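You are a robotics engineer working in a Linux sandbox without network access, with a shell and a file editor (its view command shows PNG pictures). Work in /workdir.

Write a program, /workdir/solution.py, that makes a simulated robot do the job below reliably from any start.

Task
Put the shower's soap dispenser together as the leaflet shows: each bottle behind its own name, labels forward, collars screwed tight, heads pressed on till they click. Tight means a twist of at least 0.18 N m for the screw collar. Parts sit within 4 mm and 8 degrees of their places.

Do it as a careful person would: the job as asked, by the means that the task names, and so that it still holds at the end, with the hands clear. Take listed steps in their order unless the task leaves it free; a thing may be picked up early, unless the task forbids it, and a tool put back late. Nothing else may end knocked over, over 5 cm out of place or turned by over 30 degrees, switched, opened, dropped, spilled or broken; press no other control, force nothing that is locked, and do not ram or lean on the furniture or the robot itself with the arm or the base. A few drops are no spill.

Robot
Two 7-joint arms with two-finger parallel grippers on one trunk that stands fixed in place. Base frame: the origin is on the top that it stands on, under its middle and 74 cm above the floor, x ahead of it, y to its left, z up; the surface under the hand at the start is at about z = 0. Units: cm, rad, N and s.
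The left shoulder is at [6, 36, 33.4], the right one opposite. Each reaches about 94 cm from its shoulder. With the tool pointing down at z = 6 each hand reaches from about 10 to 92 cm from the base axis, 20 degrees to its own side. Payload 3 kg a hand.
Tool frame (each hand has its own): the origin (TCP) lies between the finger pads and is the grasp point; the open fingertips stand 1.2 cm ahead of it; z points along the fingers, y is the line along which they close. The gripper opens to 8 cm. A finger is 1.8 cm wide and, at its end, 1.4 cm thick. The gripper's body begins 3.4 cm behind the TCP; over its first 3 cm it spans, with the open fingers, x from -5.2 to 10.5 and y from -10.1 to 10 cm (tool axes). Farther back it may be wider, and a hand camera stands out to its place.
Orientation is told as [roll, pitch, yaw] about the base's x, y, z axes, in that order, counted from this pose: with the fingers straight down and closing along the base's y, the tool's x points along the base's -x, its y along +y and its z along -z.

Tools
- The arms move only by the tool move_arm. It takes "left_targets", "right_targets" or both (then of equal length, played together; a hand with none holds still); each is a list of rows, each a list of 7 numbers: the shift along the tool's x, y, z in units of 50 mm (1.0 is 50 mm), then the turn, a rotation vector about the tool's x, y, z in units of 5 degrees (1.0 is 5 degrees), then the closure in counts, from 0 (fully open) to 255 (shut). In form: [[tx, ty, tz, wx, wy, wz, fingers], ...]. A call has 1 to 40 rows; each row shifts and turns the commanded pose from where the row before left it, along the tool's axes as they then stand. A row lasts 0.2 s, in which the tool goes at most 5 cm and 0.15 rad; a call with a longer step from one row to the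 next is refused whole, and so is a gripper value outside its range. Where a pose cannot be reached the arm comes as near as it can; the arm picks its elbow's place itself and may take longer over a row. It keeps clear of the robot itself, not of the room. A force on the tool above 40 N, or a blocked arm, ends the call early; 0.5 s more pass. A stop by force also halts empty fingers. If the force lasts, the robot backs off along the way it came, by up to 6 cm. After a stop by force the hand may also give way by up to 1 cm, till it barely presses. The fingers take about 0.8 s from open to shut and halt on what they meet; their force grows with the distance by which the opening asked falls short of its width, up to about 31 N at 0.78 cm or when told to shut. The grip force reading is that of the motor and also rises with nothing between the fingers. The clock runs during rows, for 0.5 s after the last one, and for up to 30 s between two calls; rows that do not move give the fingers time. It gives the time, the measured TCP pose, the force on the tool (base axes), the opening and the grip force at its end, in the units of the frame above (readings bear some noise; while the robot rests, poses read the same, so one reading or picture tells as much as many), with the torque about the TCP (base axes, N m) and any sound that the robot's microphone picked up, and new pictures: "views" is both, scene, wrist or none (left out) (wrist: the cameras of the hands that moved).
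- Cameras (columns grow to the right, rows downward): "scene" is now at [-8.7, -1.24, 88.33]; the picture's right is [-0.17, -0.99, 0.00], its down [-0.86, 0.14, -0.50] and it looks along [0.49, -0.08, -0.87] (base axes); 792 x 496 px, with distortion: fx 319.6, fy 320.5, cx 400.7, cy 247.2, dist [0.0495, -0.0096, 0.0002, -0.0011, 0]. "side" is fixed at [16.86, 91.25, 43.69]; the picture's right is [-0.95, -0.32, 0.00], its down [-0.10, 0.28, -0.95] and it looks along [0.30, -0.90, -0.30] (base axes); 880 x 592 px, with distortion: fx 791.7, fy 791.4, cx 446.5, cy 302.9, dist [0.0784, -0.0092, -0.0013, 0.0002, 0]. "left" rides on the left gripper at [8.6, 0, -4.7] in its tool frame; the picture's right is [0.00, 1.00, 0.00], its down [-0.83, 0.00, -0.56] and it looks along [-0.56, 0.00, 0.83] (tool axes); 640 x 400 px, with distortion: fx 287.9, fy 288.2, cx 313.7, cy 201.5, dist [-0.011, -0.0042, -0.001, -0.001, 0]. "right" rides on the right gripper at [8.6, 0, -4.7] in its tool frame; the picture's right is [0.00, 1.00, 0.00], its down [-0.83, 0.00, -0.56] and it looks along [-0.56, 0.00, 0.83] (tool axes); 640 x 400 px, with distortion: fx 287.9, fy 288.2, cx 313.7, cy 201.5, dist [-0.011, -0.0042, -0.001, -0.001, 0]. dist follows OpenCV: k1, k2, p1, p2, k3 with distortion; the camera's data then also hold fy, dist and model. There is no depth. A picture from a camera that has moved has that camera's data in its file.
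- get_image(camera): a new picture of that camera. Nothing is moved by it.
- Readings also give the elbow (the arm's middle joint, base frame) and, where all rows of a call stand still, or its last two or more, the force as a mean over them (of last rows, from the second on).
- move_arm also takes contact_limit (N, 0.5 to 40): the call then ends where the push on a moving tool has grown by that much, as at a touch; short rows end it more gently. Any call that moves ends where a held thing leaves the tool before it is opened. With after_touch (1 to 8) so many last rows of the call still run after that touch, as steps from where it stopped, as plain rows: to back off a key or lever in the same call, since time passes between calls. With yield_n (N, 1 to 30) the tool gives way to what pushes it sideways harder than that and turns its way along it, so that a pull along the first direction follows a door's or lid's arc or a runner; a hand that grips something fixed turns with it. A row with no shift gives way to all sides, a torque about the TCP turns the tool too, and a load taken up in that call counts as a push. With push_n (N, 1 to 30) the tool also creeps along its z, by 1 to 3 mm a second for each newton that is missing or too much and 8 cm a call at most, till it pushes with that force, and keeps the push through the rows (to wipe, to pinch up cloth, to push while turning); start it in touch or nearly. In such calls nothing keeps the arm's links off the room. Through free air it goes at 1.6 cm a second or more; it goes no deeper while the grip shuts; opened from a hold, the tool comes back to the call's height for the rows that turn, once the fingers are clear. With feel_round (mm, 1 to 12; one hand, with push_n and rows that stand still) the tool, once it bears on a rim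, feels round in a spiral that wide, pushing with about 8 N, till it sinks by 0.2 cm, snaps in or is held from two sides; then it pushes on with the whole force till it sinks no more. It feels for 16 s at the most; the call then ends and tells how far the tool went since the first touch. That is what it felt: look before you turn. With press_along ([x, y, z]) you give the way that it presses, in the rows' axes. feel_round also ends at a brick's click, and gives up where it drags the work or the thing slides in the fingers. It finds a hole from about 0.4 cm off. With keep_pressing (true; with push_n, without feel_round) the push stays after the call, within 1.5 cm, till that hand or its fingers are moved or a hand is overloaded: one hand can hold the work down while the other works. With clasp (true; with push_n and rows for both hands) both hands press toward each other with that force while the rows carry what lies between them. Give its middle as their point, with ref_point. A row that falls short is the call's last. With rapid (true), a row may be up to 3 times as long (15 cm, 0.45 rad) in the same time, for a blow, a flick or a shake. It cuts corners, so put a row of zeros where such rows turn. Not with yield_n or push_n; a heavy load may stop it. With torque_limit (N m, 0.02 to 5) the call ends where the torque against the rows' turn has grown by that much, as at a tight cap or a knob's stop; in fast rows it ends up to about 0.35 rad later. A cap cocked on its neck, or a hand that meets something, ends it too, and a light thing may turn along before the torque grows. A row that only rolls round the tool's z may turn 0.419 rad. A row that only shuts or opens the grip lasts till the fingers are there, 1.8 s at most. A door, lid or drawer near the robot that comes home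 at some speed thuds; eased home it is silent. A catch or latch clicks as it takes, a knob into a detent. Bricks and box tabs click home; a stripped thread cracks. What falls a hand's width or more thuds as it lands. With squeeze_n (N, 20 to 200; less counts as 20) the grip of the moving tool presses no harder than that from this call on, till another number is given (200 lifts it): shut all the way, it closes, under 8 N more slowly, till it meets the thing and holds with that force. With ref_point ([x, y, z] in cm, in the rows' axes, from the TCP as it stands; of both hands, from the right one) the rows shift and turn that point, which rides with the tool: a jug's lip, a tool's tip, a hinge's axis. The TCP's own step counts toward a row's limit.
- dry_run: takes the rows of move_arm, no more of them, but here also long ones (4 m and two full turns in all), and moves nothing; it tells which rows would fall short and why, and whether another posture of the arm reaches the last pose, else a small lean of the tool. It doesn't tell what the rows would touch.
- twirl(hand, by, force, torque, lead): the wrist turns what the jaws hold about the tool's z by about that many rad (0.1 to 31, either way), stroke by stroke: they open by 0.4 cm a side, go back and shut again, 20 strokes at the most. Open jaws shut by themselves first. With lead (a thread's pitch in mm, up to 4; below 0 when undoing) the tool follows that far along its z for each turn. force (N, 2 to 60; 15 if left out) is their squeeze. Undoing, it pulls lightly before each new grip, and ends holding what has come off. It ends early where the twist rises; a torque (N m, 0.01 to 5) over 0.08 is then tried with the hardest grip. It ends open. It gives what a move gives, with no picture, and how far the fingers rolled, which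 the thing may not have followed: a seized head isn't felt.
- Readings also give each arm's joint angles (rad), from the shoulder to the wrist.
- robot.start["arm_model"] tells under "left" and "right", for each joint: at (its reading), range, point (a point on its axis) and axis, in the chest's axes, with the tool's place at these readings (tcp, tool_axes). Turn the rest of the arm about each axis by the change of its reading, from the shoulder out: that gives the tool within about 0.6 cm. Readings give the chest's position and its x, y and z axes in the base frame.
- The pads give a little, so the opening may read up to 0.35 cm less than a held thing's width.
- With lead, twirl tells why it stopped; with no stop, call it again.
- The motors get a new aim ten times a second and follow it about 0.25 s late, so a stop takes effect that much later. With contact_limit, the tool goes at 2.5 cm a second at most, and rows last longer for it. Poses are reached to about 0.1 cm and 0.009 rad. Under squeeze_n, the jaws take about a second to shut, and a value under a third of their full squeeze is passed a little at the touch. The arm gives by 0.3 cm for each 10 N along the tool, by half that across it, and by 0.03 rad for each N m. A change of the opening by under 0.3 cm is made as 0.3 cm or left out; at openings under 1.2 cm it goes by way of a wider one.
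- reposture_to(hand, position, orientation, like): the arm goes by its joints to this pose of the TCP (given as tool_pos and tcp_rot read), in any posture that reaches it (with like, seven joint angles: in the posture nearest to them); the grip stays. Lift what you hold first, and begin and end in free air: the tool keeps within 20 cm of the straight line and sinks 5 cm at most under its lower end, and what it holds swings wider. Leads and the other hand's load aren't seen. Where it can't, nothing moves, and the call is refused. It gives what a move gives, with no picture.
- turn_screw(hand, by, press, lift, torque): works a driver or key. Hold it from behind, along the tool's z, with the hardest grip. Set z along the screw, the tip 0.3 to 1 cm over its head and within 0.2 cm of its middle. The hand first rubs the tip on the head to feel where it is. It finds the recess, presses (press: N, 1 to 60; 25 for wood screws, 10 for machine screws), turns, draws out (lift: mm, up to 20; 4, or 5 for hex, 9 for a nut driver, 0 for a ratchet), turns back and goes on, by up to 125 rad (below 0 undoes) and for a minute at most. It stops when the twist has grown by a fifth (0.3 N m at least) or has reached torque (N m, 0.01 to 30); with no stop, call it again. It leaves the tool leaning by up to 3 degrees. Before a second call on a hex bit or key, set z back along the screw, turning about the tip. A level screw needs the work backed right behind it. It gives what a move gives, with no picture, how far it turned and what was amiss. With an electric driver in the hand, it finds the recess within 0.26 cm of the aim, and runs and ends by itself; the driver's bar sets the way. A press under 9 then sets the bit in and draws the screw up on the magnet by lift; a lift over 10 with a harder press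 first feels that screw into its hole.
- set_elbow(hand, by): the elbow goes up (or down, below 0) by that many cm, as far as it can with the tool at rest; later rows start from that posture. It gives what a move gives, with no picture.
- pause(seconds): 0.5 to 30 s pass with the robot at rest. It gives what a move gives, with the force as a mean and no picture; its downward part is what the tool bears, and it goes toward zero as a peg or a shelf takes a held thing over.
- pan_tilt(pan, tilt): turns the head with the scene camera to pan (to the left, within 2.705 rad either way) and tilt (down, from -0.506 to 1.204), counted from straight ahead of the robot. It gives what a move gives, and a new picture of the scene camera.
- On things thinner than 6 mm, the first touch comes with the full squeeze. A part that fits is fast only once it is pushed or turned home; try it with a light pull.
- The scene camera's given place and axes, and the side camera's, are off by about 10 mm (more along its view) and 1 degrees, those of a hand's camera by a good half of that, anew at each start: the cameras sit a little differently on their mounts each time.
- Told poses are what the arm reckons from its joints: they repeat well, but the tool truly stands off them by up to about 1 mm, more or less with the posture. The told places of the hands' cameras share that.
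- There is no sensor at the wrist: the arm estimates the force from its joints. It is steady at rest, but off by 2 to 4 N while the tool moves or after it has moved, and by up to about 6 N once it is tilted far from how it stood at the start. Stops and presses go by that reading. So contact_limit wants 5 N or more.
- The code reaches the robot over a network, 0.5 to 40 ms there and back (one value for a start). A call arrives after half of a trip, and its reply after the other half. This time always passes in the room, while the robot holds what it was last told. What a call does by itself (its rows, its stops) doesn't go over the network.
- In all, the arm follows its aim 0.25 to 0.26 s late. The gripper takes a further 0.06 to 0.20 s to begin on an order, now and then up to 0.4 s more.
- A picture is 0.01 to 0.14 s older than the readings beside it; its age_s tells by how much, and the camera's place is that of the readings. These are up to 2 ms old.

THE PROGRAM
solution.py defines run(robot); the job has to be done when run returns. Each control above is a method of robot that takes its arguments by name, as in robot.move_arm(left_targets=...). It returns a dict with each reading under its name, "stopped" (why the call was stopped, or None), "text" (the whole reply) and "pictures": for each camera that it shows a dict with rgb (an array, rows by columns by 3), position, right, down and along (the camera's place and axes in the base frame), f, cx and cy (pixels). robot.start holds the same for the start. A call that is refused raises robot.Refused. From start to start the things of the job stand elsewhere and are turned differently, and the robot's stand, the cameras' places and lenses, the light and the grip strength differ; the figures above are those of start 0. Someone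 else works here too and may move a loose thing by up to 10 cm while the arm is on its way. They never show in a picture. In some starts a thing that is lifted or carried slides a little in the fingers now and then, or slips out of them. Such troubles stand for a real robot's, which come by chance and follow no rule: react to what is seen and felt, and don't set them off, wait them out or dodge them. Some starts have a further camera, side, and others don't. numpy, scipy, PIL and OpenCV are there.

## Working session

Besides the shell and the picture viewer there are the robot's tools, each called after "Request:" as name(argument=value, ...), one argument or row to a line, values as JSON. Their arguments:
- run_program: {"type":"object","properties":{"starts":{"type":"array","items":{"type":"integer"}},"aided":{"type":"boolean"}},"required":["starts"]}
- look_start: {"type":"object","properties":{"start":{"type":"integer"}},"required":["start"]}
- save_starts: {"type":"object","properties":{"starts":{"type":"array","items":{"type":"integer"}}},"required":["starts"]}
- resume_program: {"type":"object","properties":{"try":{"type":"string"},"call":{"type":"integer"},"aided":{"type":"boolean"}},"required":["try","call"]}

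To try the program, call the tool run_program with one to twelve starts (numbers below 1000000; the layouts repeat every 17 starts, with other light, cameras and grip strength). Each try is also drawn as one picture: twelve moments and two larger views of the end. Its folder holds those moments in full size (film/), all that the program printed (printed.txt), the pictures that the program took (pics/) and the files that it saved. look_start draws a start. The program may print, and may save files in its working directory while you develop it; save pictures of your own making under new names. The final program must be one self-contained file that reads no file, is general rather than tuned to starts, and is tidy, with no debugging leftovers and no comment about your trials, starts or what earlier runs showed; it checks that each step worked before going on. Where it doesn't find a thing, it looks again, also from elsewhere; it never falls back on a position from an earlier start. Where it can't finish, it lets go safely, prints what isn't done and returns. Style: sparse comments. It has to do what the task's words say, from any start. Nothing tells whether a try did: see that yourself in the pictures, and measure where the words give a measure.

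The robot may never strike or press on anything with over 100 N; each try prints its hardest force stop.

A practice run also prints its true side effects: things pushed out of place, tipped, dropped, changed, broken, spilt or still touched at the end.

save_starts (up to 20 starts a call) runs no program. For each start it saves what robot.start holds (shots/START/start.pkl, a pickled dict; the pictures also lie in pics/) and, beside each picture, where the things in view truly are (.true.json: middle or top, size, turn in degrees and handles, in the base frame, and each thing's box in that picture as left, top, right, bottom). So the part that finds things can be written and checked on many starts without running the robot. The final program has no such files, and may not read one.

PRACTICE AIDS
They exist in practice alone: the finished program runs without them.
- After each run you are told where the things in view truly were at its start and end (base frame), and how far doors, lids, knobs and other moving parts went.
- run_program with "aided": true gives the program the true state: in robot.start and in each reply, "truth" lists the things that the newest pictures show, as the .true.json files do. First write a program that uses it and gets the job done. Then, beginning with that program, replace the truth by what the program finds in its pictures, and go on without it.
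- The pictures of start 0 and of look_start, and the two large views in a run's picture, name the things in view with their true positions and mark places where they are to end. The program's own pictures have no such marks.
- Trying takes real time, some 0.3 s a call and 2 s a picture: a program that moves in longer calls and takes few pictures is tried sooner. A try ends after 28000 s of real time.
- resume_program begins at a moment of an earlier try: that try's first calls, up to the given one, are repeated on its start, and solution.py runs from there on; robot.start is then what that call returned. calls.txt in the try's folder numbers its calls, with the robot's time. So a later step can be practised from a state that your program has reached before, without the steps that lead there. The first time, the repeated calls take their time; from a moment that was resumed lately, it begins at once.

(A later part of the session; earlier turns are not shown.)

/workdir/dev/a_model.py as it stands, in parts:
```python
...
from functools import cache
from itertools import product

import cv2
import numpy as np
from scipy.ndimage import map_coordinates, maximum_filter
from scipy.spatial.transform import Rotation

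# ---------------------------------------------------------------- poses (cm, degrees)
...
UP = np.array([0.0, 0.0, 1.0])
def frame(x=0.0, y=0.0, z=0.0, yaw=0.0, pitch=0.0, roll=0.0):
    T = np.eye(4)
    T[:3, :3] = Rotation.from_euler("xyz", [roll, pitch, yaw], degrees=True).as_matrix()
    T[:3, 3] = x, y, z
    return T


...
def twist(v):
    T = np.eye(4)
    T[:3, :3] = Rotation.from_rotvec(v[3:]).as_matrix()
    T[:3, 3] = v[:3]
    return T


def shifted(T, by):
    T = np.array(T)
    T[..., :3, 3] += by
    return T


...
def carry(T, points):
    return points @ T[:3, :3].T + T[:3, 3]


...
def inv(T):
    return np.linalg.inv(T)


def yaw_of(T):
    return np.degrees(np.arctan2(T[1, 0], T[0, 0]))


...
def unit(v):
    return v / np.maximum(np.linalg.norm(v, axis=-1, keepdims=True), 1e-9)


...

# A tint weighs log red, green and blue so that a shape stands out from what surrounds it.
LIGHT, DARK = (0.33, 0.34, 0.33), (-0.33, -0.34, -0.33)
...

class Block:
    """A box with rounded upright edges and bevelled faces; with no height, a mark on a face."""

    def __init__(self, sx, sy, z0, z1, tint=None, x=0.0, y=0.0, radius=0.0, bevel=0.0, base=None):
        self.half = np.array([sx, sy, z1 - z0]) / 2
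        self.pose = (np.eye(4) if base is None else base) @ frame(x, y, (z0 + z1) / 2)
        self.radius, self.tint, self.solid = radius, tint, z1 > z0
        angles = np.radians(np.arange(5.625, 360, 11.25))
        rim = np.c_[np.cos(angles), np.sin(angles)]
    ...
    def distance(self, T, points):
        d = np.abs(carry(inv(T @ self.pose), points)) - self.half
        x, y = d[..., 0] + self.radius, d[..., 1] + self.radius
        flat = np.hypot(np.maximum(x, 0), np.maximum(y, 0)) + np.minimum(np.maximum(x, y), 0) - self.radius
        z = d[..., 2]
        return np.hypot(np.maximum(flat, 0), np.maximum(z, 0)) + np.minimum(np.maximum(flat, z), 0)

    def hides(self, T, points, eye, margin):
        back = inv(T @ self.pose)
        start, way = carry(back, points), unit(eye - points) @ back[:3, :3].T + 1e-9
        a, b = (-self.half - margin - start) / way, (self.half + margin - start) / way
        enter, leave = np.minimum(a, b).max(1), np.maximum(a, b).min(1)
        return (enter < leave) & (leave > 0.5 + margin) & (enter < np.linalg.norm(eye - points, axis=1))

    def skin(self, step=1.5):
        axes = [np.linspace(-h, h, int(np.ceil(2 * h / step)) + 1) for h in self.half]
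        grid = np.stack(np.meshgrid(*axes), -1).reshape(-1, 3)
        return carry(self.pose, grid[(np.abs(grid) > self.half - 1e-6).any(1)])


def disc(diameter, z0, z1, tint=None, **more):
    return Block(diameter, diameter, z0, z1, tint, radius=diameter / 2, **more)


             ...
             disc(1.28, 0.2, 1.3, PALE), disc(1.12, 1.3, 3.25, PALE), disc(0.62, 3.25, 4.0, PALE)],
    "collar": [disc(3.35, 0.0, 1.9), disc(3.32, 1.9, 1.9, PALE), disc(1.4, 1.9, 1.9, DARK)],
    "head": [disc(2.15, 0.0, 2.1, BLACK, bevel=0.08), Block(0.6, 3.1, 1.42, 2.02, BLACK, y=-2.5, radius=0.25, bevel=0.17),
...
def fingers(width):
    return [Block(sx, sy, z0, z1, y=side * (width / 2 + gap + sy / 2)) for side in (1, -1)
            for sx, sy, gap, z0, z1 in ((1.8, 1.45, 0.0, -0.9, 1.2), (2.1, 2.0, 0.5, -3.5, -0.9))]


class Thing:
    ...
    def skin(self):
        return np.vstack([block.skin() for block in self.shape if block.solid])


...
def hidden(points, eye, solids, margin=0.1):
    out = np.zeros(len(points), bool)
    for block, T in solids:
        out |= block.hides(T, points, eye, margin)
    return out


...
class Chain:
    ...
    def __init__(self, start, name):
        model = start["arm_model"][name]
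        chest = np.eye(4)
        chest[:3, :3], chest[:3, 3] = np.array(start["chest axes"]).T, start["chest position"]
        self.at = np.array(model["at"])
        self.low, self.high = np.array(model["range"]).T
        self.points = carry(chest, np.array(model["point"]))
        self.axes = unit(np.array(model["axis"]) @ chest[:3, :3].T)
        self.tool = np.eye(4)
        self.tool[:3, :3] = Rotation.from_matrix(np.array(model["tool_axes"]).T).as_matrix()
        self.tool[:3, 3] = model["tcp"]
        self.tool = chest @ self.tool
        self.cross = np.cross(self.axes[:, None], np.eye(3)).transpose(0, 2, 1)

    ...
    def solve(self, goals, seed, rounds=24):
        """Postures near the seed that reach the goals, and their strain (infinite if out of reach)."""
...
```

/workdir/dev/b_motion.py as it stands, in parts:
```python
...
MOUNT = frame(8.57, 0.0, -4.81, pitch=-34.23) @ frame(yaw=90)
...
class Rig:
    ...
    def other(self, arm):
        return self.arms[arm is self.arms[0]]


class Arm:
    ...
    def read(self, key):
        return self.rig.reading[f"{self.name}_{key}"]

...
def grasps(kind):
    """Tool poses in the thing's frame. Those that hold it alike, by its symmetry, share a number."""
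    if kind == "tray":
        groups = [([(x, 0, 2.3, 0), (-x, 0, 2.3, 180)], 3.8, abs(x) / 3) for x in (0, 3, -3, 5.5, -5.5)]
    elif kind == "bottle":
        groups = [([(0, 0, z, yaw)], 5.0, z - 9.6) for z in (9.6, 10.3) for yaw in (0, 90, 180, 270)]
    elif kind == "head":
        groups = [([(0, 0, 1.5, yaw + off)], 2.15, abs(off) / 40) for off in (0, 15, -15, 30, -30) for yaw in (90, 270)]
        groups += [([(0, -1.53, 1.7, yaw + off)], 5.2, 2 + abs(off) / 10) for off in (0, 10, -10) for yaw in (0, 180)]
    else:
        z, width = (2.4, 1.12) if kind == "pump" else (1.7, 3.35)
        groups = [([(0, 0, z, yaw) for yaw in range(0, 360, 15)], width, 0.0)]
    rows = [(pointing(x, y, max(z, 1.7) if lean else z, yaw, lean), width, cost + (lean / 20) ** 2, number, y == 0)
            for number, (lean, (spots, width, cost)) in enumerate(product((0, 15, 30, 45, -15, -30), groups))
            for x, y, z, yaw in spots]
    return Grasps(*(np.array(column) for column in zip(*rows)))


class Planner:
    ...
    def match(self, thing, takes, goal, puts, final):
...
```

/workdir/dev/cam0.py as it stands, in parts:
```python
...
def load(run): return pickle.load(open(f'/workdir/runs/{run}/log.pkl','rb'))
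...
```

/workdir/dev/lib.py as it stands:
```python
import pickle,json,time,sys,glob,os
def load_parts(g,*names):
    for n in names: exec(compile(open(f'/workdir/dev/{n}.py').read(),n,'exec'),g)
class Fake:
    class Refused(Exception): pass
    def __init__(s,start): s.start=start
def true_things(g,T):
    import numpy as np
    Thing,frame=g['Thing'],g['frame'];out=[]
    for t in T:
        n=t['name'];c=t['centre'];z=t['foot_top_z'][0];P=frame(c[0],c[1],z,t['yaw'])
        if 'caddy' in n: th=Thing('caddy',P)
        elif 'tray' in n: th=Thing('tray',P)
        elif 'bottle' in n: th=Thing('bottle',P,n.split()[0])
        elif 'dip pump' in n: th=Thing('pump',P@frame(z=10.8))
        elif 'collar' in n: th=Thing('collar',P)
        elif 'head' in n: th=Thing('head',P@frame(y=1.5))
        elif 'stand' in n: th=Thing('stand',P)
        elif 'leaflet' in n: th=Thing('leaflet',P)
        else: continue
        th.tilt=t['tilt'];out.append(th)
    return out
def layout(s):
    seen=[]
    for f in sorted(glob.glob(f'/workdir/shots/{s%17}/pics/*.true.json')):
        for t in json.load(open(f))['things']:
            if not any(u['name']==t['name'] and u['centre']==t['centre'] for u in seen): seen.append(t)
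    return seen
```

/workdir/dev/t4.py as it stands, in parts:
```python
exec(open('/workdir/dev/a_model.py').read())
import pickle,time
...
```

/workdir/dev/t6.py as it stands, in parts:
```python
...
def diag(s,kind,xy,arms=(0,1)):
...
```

View /workdir/v/a.png

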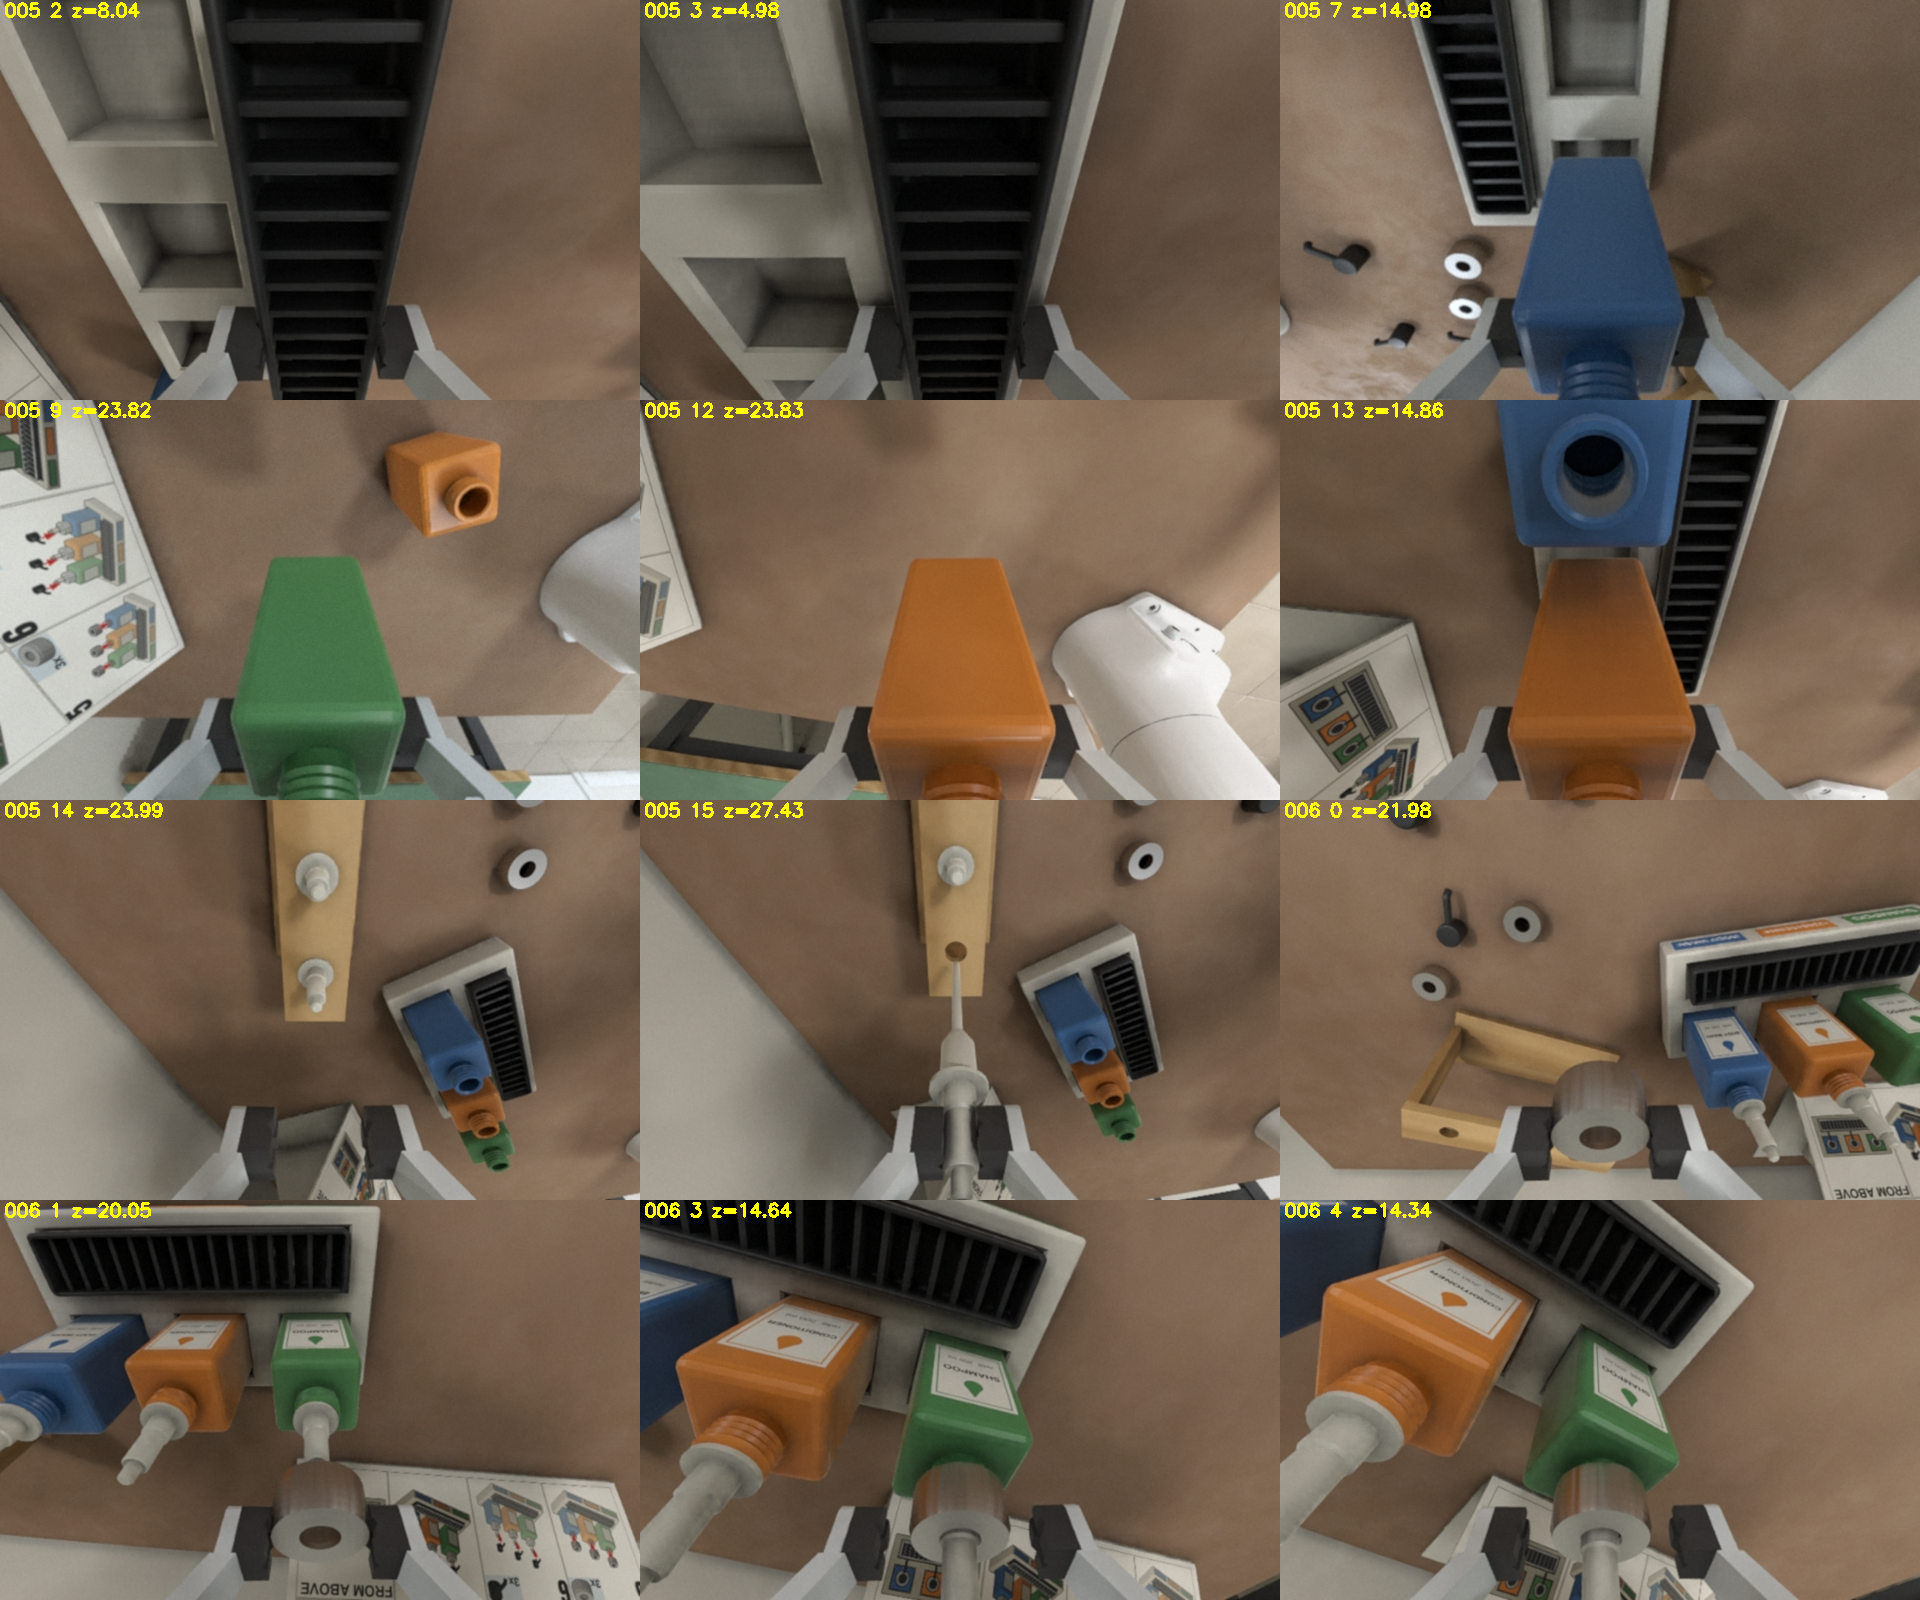

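```bash
cd /workdir
python - <<'E'
s=open('/workdir/dev/a_model.py').read()
a=s.index("# A tint weighs"); b=s.index("class Block:")
s=s[:a]+'''# A tint weighs the logs of red, green, blue, the least and the most of them, so that a shape stands out.
PALE, DULL, BLACK = (0, 0, 0, 1.0, -0.6), (0, 0, 0, -1.0, 0.6), (0, 0, 0, 0.45, -1.0)
DARK, WOOD = (-0.33, -0.34, -0.33, 0, 0), (0, 1.2, -1.1, 0, 0)
COLOURS = {"green": (-0.7, 1.0, -0.3, 0, 0), "orange": (0.7, 0, -0.7, 0, 0), "blue": (-0.8, 0, 0.8, 0, 0)}


'''+s[b:]
a=s.index("    def hides(self"); b=s.index("    def skin(self, step")
s=s[:a]+'''    def hides(self, T, points, eye, margin):
        back, rays = inv(T @ self.pose), unit(eye - points)
        start, way = carry(back, points), rays @ back[:3, :3].T + 1e-9
        a, b = (-self.half - margin - start) / way, (self.half + margin - start) / way
        enter, leave = np.maximum(np.minimum(a, b).max(1), 0.45 + margin), np.maximum(a, b).min(1)
        hit = (enter < leave) & (enter < np.linalg.norm(eye - points, axis=1))
        if self.radius > 0.4 and hit.any():
            along = np.linspace(enter[hit], leave[hit], 7)[..., None]
            hit[hit] = self.distance(T, points[hit] + along * rays[hit]).min(0) < margin
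        return hit

'''+s[b:]
s=s.replace("disc(1.4, 1.9, 1.9, DARK)]","disc(1.4, 1.9, 1.9, DULL)]")
s=s.replace("import cv2\nimport numpy as np\nfrom scipy.ndimage import map_coordinates, maximum_filter\n","import cv2\nimport numpy as np\nfrom scipy.ndimage import maximum_filter\nfrom scipy.optimize import least_squares\n")
s=s.replace("from itertools import product","from itertools import permutations, product")
open('/workdir/dev/a_model.py','w').write(s)
s=open('/workdir/dev/b_motion.py').read()
s=s.replace("3.8, abs(x) / 3) for x in (0, 3, -3, 5.5, -5.5)]","3.8, cost) for x, cost in ((-3, 0), (-5, 1), (0, 4), (3, 5))]")
open('/workdir/dev/b_motion.py','w').write(s)
E
cat > dev/c_vision.py <<'E'


# ---------------------------------------------------------------- seeing

Edges = namedtuple("Edges", "points normals tints")
Found = namedtuple("Found", "pose score seen")
TURNS = {"tray": 180, "stand": 180, "bottle": 90, "collar": 1, "pump": 1}


def sample(image, pixels):
    flat = pixels.reshape(-1, pixels.shape[-2], 2).astype(np.float32)
    values = cv2.remap(image, flat[..., 0], flat[..., 1], cv2.INTER_LINEAR, borderMode=cv2.BORDER_REPLICATE)
    return values.reshape(pixels.shape[:-1] + image.shape[2:])


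def slopes(image, blur):
    """The gradient, levelled off so that a clear edge has a length of nearly one."""
    smooth = cv2.GaussianBlur(image, (0, 0), blur)
    slope = np.dstack([cv2.Sobel(smooth, cv2.CV_32F, 1, 0), cv2.Sobel(smooth, cv2.CV_32F, 0, 1)]) * (0.3 * blur + 0.15)
    return slope / np.sqrt(slope[..., :1] ** 2 + slope[..., 1:] ** 2 + np.float32(0.03))


class View:
    def __init__(self, picture, arm):
        self.arm, self.lens, self.tinted = arm, picture, {}
        self.told = shifted(np.eye(4), picture["position"])
        self.told[:3, :3] = Rotation.from_matrix(np.array([picture[k] for k in ("right", "down", "along")]).T).as_matrix()
        self.rgb = cv2.GaussianBlur(picture["rgb"].astype(np.float32), (0, 0), 0.6)
        self.tool = self.told @ inv(MOUNT)
        self.fingers = [(block, self.tool) for block in fingers(arm.width)]

    @property
    def camera(self):
        return self.told @ self.arm.fix

    def image(self, tint):
        if tint not in self.tinted:
            logs = np.log(self.rgb + 20)
            self.tinted[tint] = np.dstack([logs, logs.min(2), logs.max(2)]) @ np.float32(tint)
        return self.tinted[tint]

    def project(self, points, camera=None):
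        seen = carry(inv(self.camera if camera is None else camera), points)
        x, y = np.moveaxis(np.clip(seen[..., :2] / np.maximum(seen[..., 2:], 0.05), -2, 2), -1, 0)
        k1, k2, p1, p2, k3 = self.lens.get("dist", np.zeros(5))
        r = np.minimum(x * x + y * y, 2.5)
        gain = 1 + r * (k1 + r * (k2 + r * k3))
        u = self.lens["f"] * (x * gain + 2 * p1 * x * y + p2 * (r + 2 * x * x)) + self.lens["cx"]
        v = self.lens.get("fy", self.lens["f"]) * (y * gain + 2 * p2 * x * y + p1 * (r + 2 * y * y)) + self.lens["cy"]
        return np.stack([u, v], -1)

    def inside(self, pixels):
        return ((pixels > 4) & (pixels < np.array(self.rgb.shape[1::-1]) - 5)).all(-1)

    def shows(self, points, solids):
        shown = self.inside(self.project(points))
        if shown.any():
            shown[shown] = ~hidden(points[shown], self.camera[:3, 3], solids + self.fingers)
        return shown


def outline(thing, pose, camera, spacing):
    """Points along the thing's edges, in its own frame, and the way out of it in the picture."""
    eye, parts = carry(inv(pose), camera[:3, 3]), [(np.zeros((0, 3)), np.zeros((0, 2)), np.zeros((0, 5)))]
    for block in thing.shape:
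        seen = carry(inv(camera) @ pose, block.corners)
        facing = block.solid or unit(eye - block.pose[:3, 3]) @ block.pose[:3, 2] > 0.15
        if block.tint is None or seen[:, 2].min() < 1 or not facing:
            continue
        flat = seen[:, :2] / seen[:, 2:]
        ring = cv2.convexHull(flat.astype(np.float32), returnPoints=False)[:, 0]
        sides = flat[np.roll(ring, -1)] - flat[ring]
        marks = np.r_[0, np.linalg.norm(sides, axis=1).cumsum()]
        place = np.interp(np.arange(0, marks[-1], max(spacing, marks[-1] / 1500)), marks, np.arange(len(marks)))
        side, part = place.astype(int), place[:, None] % 1
        a, b = ring[side], np.roll(ring, -1)[side]
        near, far = (1 - part) / seen[a, 2:], part / seen[b, 2:]
        points = (near * block.corners[a] + far * block.corners[b]) / (near + far)
        normals = unit(sides[side, ::-1] * [1, -1])
        others = [(other, np.eye(4)) for other in thing.shape if other.solid and other is not block]
        keep = ~hidden(points, eye, others, 0.03)
        if block.solid:
            keep &= ~hidden(points, 2 * points - eye, [solid for solid in others if solid[0].tint == block.tint], -0.05)
        parts.append((points[keep], normals[keep], np.tile(block.tint, (keep.sum(), 1))))
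    return Edges(*map(np.vstack, zip(*parts)))


def edges_in(view, thing, pose, solids):
    edges = outline(thing, pose, view.camera, 0.011)
    shown = view.shows(carry(pose, edges.points), solids)
    return Edges(*(column[shown] for column in edges))


def by_tint(edges):
    return [(tint, (edges.tints == tint).all(1)) for tint in set(map(tuple, edges.tints.tolist()))]


def measure(view, edges, pixels):
    """How far out from each pixel the edge truly lies, and how clear it is."""
    steps = np.arange(-4.5, 4.6, 0.5)
    probes = pixels[:, None] + steps[:, None] * edges.normals[:, None]
    levels = np.zeros(probes.shape[:2])
    for tint, some in by_tint(edges):
        levels[some] = sample(view.image(tint), probes[some])
    colours = sample(view.rgb, probes)
    clear = np.clip((levels[:, :-4] - levels[:, 4:]) / 0.09 - 0.15, 0, 1)
    steep = np.linalg.norm(colours[:, :-4] - colours[:, 4:], axis=2)
    peaks = (steep[:, 1:-1] >= steep[:, :-2]) & (steep[:, 1:-1] > steep[:, 2:])
    merit = peaks * (clear * np.sqrt(steep) * np.exp(-steps[2:-2] ** 2 / 10))[:, 1:-1]
    each, best = np.arange(len(pixels)), merit.argmax(1) + 1
    before, at, after = (steep[each, best + k] for k in (-1, 0, 1))
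    shift = np.clip(0.25 * (after - before) / np.maximum(2 * at - before - after, 1e-6), -0.25, 0.25)
    return steps[best + 2] + shift, clear[each, best] * (merit.max(1) > 0)


class Match:
    """A thing's edges in one view, and how they move with each way in which its pose is free."""

    def __init__(self, view, thing, pose, solids, pivot, freedoms):
        self.view, self.edges = view, edges_in(view, thing, pose, solids)
        points = carry(pose, self.edges.points)
        self.pixels = view.project(points)
        nudged = [view.project(carry(pivot @ twist(way / 100) @ inv(pivot), points)) for way in freedoms]
        self.moves = 100 * (np.stack(nudged, -1) - self.pixels[..., None])
        self.across = np.einsum("nd,ndk->nk", self.edges.normals, self.moves)

    def scores(self, trials, blur, every):
        total = np.zeros(len(trials))
        for tint, some in by_tint(self.edges):
            some = np.flatnonzero(some)[::every]
            pixels = self.pixels[some] + np.einsum("ndk,tk->tnd", self.moves[some], trials, optimize=True)
            total -= np.einsum("tnd,nd->t", sample(slopes(self.view.image(tint), blur), pixels), self.edges.normals[some])
        return total * every


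def fit(thing, views, solids, guess, doubt, pivot=None):
    """The pose near the guess at which the thing's edges meet those in the views.

    doubt tells how far off the guess may be, along (cm) and about (degrees) the pivot's axes."""
    pivot = guess if pivot is None else pivot
    freedoms = np.diag(np.r_[doubt[:3], np.radians(doubt[3:])])[np.flatnonzero(doubt)]
    amount, reach, rounds = np.zeros(len(freedoms)), np.inf, 0
    while True:
        pose = pivot @ twist(amount @ freedoms) @ inv(pivot) @ guess
        matches = [Match(view, thing, pose, solids, pivot @ twist(amount @ freedoms), freedoms) for view in views]
        matches = [match for match in matches if len(match.pixels) > 5]
        if not matches:
            return Found(guess, 0.0, 0)
        across = np.vstack([match.across for match in matches])
        _, spread, axes = np.linalg.svd(across / np.sqrt(len(across)), full_matrices=False)
        spans = np.minimum(1.2 * spread, reach)
        if spans.max() > 1.6:
            step = next(s for s in 1.1 ** np.arange(80) if np.prod(2 * np.round(spans / s) + 1) < 2500)
            grid = [np.arange(-n, n + 1) * step for n in np.round(spans / step)]
            trials = np.array(list(product(*grid))) / np.maximum(spread, 1e-6) @ axes
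            every = len(across) // 130 + 1
            scores = sum(match.scores(trials, np.clip(0.55 * step, 0.8, 9), every) for match in matches) / len(across)
            amount = amount + trials[(scores - 0.04 * ((amount + trials) ** 2).sum(1)).argmax()]
            reach = min(1.3 * step, 0.6 * spans.max())
            continue
        offsets, clear = map(np.concatenate, zip(*(measure(m.view, m.edges, m.pixels) for m in matches)))
        if rounds == 4:
            return Found(pose, (clear * np.exp(-(offsets / 1.6) ** 4)).mean(), len(offsets))
        change = np.zeros(len(amount))
        for scale in (1.5, 0.8, 0.6):
            weights = clear / (1 + ((offsets - across @ change) / scale) ** 2) * 40 / max(len(offsets), 15)
            normal = across.T @ (weights[:, None] * across) + 2 * np.eye(len(amount))
            change = np.linalg.solve(normal, across.T @ (weights * offsets) - 2 * amount)
        amount, reach, rounds = amount + change, 0.0, rounds + 1


def scan(thing, view, region, lie):
    """Poses on the table, lying so, at which the view shows something like the thing's upper edges."""
    radius = np.linalg.norm(carry(lie, thing.skin())[:, :2], axis=1).max()
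    cell = float(np.clip(radius / 22, 0.22, 1.0))
    edges = outline(thing, lie, frame(z=70.0, roll=180), max(radius / 400, 0.005))
    points, normals = carry(lie, edges.points), np.c_[edges.normals * [1, -1], np.zeros(len(edges.normals))]
    pad = int(radius / cell) + 3
    xs, ys = (np.arange(low - pad * cell, high + pad * cell, cell) for low, high in (region[:2], region[2:]))
    ground, shape = np.stack(np.meshgrid(xs, ys, 0.0), -1)[:, :, 0], (len(ys) - 2 * pad, len(xs) - 2 * pad)
    keys = [(tuple(tint), round(z / cell) * cell) for tint, z in zip(edges.tints.tolist(), points[:, 2])]
    layers, grain = {}, cell * view.lens["f"] / view.camera[2, 3]
    for tint, z in set(keys):
        pixels = view.project(ground + z * UP)
        flat = sample(cv2.GaussianBlur(view.image(tint), (0, 0), 0.4 * grain), pixels)
        layers[tint, z] = np.ascontiguousarray(np.moveaxis(slopes(flat, 1.0), 2, 0)) * view.inside(pixels)
    turns = TURNS.get(thing.kind, 360) if lie[2, 2] > 0.99 or lie[2, 2] < -0.99 else 360
    best, best_yaw = np.zeros(shape, np.float32), np.zeros(shape)
    for yaw in np.arange(0, turns, np.degrees(2.2 * cell / radius)):
        total, cells = np.zeros(shape, np.float32), np.round(carry(frame(yaw=yaw), points) / cell).astype(int) + pad
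        for key, (i, j, _), (nx, ny, _) in zip(keys, cells, np.float32(carry(frame(yaw=yaw), normals))):
            layer = layers[key][:, j:j + shape[0], i:i + shape[1]]
            total -= nx * layer[0] + ny * layer[1]
        best_yaw[total > best], best = yaw, np.maximum(best, total)
    peaks = np.argwhere((best == maximum_filter(best, int(2.0 / cell) | 1)) & (best > 0.12 * len(keys)))
    return [(best[j, i] / len(keys), frame(xs[i + pad], ys[j + pad], 0.0, best_yaw[j, i]) @ lie) for j, i in peaks]


def calibrate(caddy, views, solids):
    """Find how each hand's camera truly sits on its mount, from many views of the caddy."""
    sightings, arms = [], list(dict.fromkeys(view.arm for view in views))
    for view in views:
        found = fit(caddy, [view], solids, caddy.pose, (2.0, 2.0, 0, 0, 0, 4))
        found = fit(caddy, [view], solids, found.pose, (0.5, 0.5, 1.0, 2, 2, 2))
        if found.score > 0.5 and found.seen > 60:
            edges = edges_in(view, caddy, found.pose, solids)
            pixels = view.project(carry(found.pose, edges.points))
            offsets, clear = measure(view, edges, pixels)
            sightings.append((view, edges, pixels + offsets[:, None] * edges.normals, clear * np.sqrt(30 / len(clear))))

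    def misfit(x):
        pose, fixes, own = caddy.pose @ frame(x[0], x[1], 0.0, x[2]), x[3:15].reshape(2, 6), x[15:].reshape(-1, 6)
        errors = [(fixes / np.repeat([2.0, 0.04], 3)).ravel(), (own / np.repeat([0.08, 0.003], 3)).ravel()]
        for (view, edges, pixels, weights), slack in zip(sightings, own):
            camera = view.told @ twist(fixes[arms.index(view.arm)] + slack)
            off = ((view.project(carry(pose, edges.points), camera) - pixels) * edges.normals).sum(1)
            errors.append(weights * off / (1 + (off / 0.7) ** 2) ** 0.25)
        return np.concatenate(errors)

    x = least_squares(misfit, np.zeros(15 + 6 * len(sightings)), x_scale="jac", max_nfev=25).x
    caddy.pose = caddy.pose @ frame(x[0], x[1], 0.0, x[2])
    for arm, fix in zip(arms, x[3:15].reshape(2, 6)):
        arm.fix = twist(fix)
    return [view for view, *_ in sightings]
E
cat >> dev/lib.py <<'E'
class FakeArm:
    def __init__(s,name):
        import numpy as np
        s.name=name;s.fix=np.eye(4);s.width=8.0
def dataset(g,path):
    L=pickle.load(open(path,'rb'));arms={h:FakeArm(h) for h in ('left','right')};views=[];seen=[]
    for tag,h,pic,r in L:
        arms[h].width=r[h+'_width'];v=g['View'](pic,arms[h]);v.tag=tag;v.reply=r;views.append(v)
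        for t in r.get('truth',[]):
            if not any(u['name']==t['name'] and u['centre']==t['centre'] for u in seen): seen.append(t)
    return views,true_things(g,seen),arms
def draw(g,view,items,scale=1):
    import cv2,numpy as np
    im=cv2.resize(view.lens['rgb'][...,::-1].copy(),None,fx=scale,fy=scale,interpolation=cv2.INTER_CUBIC)
    for thing,pose,solids in items:
        e=g['edges_in'](view,thing,pose,solids)
        if not len(e.points): continue
        px=view.project(g['carry'](pose,e.points));o,c=g['measure'](view,e,px)
        for p,oo,cc in zip(px,o,c):
            q=((p+.5)*scale-.5).round().astype(int);im[max(q[1]-scale//2,0):q[1]+1,max(q[0]-scale//2,0):q[0]+1]=(0,255,0) if cc>.5 and abs(oo)<1.3 else (0,0,255)
    return im
def sheet(ims,f,cols):
    import cv2,numpy as np
    ims=list(ims)
    while len(ims)%cols: ims.append(ims[0]*0)
    cv2.imwrite(f,np.vstack([np.hstack(ims[i:i+cols]) for i in range(0,len(ims),cols)]))
E
cat > dev/t7.py <<'E'
from lib import *
load_parts(globals(),'a_model','b_motion','c_vision')
np.set_printoptions(precision=3,suppress=True,linewidth=170)
for f in sys.argv[1:]:
    views,T,arms=dataset(globals(),f'/workdir/runs/{f}/log.pkl')
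    tc=[t for t in T if t.kind=='caddy'][0];c=Thing('caddy',tc.pose@frame(.7,-.5,0,1));t0=time.time()
    used=calibrate(c,views,[])
    print(f,len(used),'caddy err',(inv(tc.pose)@c.pose)[:2,3],round(yaw_of(inv(tc.pose)@c.pose),2),[np.r_[a.fix[:3,3],Rotation.from_matrix(a.fix[:3,:3]).as_rotvec(degrees=True)] for a in arms.values()],round(time.time()-t0,1))
    for t in T:
        so=[s for u in T if u is not t for s in u.solids()];t0=time.time()
        r=fit(t,views,so,t.pose@frame(.4,.3,0,2),(.8,.8,0,0,0,5 if t.kind not in('collar','pump') else 0));d=inv(t.pose)@r.pose
        print('  ',t.name,d[:2,3],round(yaw_of(d),1),round(r.score,2),r.seen,round(time.time()-t0,2));t.pose=r.pose
    sheet([draw(globals(),v,[(t,t.pose,[s for u in T if u is not t for s in u.solids()]) for t in T],1) for v in views[:9]],'/workdir/v/a.png',3)
E
cd dev && python t7.py 009_start15
```

```text
009_start15 10 caddy err [-0.031  0.108] 0.25 [array([ 0.305,  0.201, -0.551,  0.228,  0.126, -0.233]), array([-0.121,  0.843,  0.239, -0.007,  0.338, -0.025])] 2.6
   caddy [-0.037  0.112] 0.2 0.97 5044 0.53
   tray [-0.086 -0.206] 0.4 0.67 962 0.45
   green bottle [-0.077  0.107] -0.1 0.84 197 0.28
   pump [ 0.091 -0.029] 2.0 0.89 108 0.34
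   orange bottle [-0.015 -0.072] 0.5 0.9 762 0.52
   pump [ 0.044 -0.014] 2.0 0.81 277 0.4
   blue bottle [-0.007 -0.067] 2.1 0.91 471 0.42
   pump [ 0.119 -0.087] 2.0 0.85 138 0.38
   collar [-0.074  0.02 ] 2.0 0.98 284 0.4
   head [ 0.046 -0.088] -1.0 0.83 413 0.22
   collar [-0.09  0.01] 2.0 0.98 206 0.19
   head [ 0.026 -0.121] 0.0 0.86 81 0.12
   collar [-0.08   0.056] 2.0 0.99 120 0.13
   head [ 0.089 -0.046] -1.2 0.86 61 0.09
   leaflet [-0.019 -0.212] 0.4 0.74 606 0.18
   stand [0.066 0.05 ] -0.5 0.44 768 0.45
```

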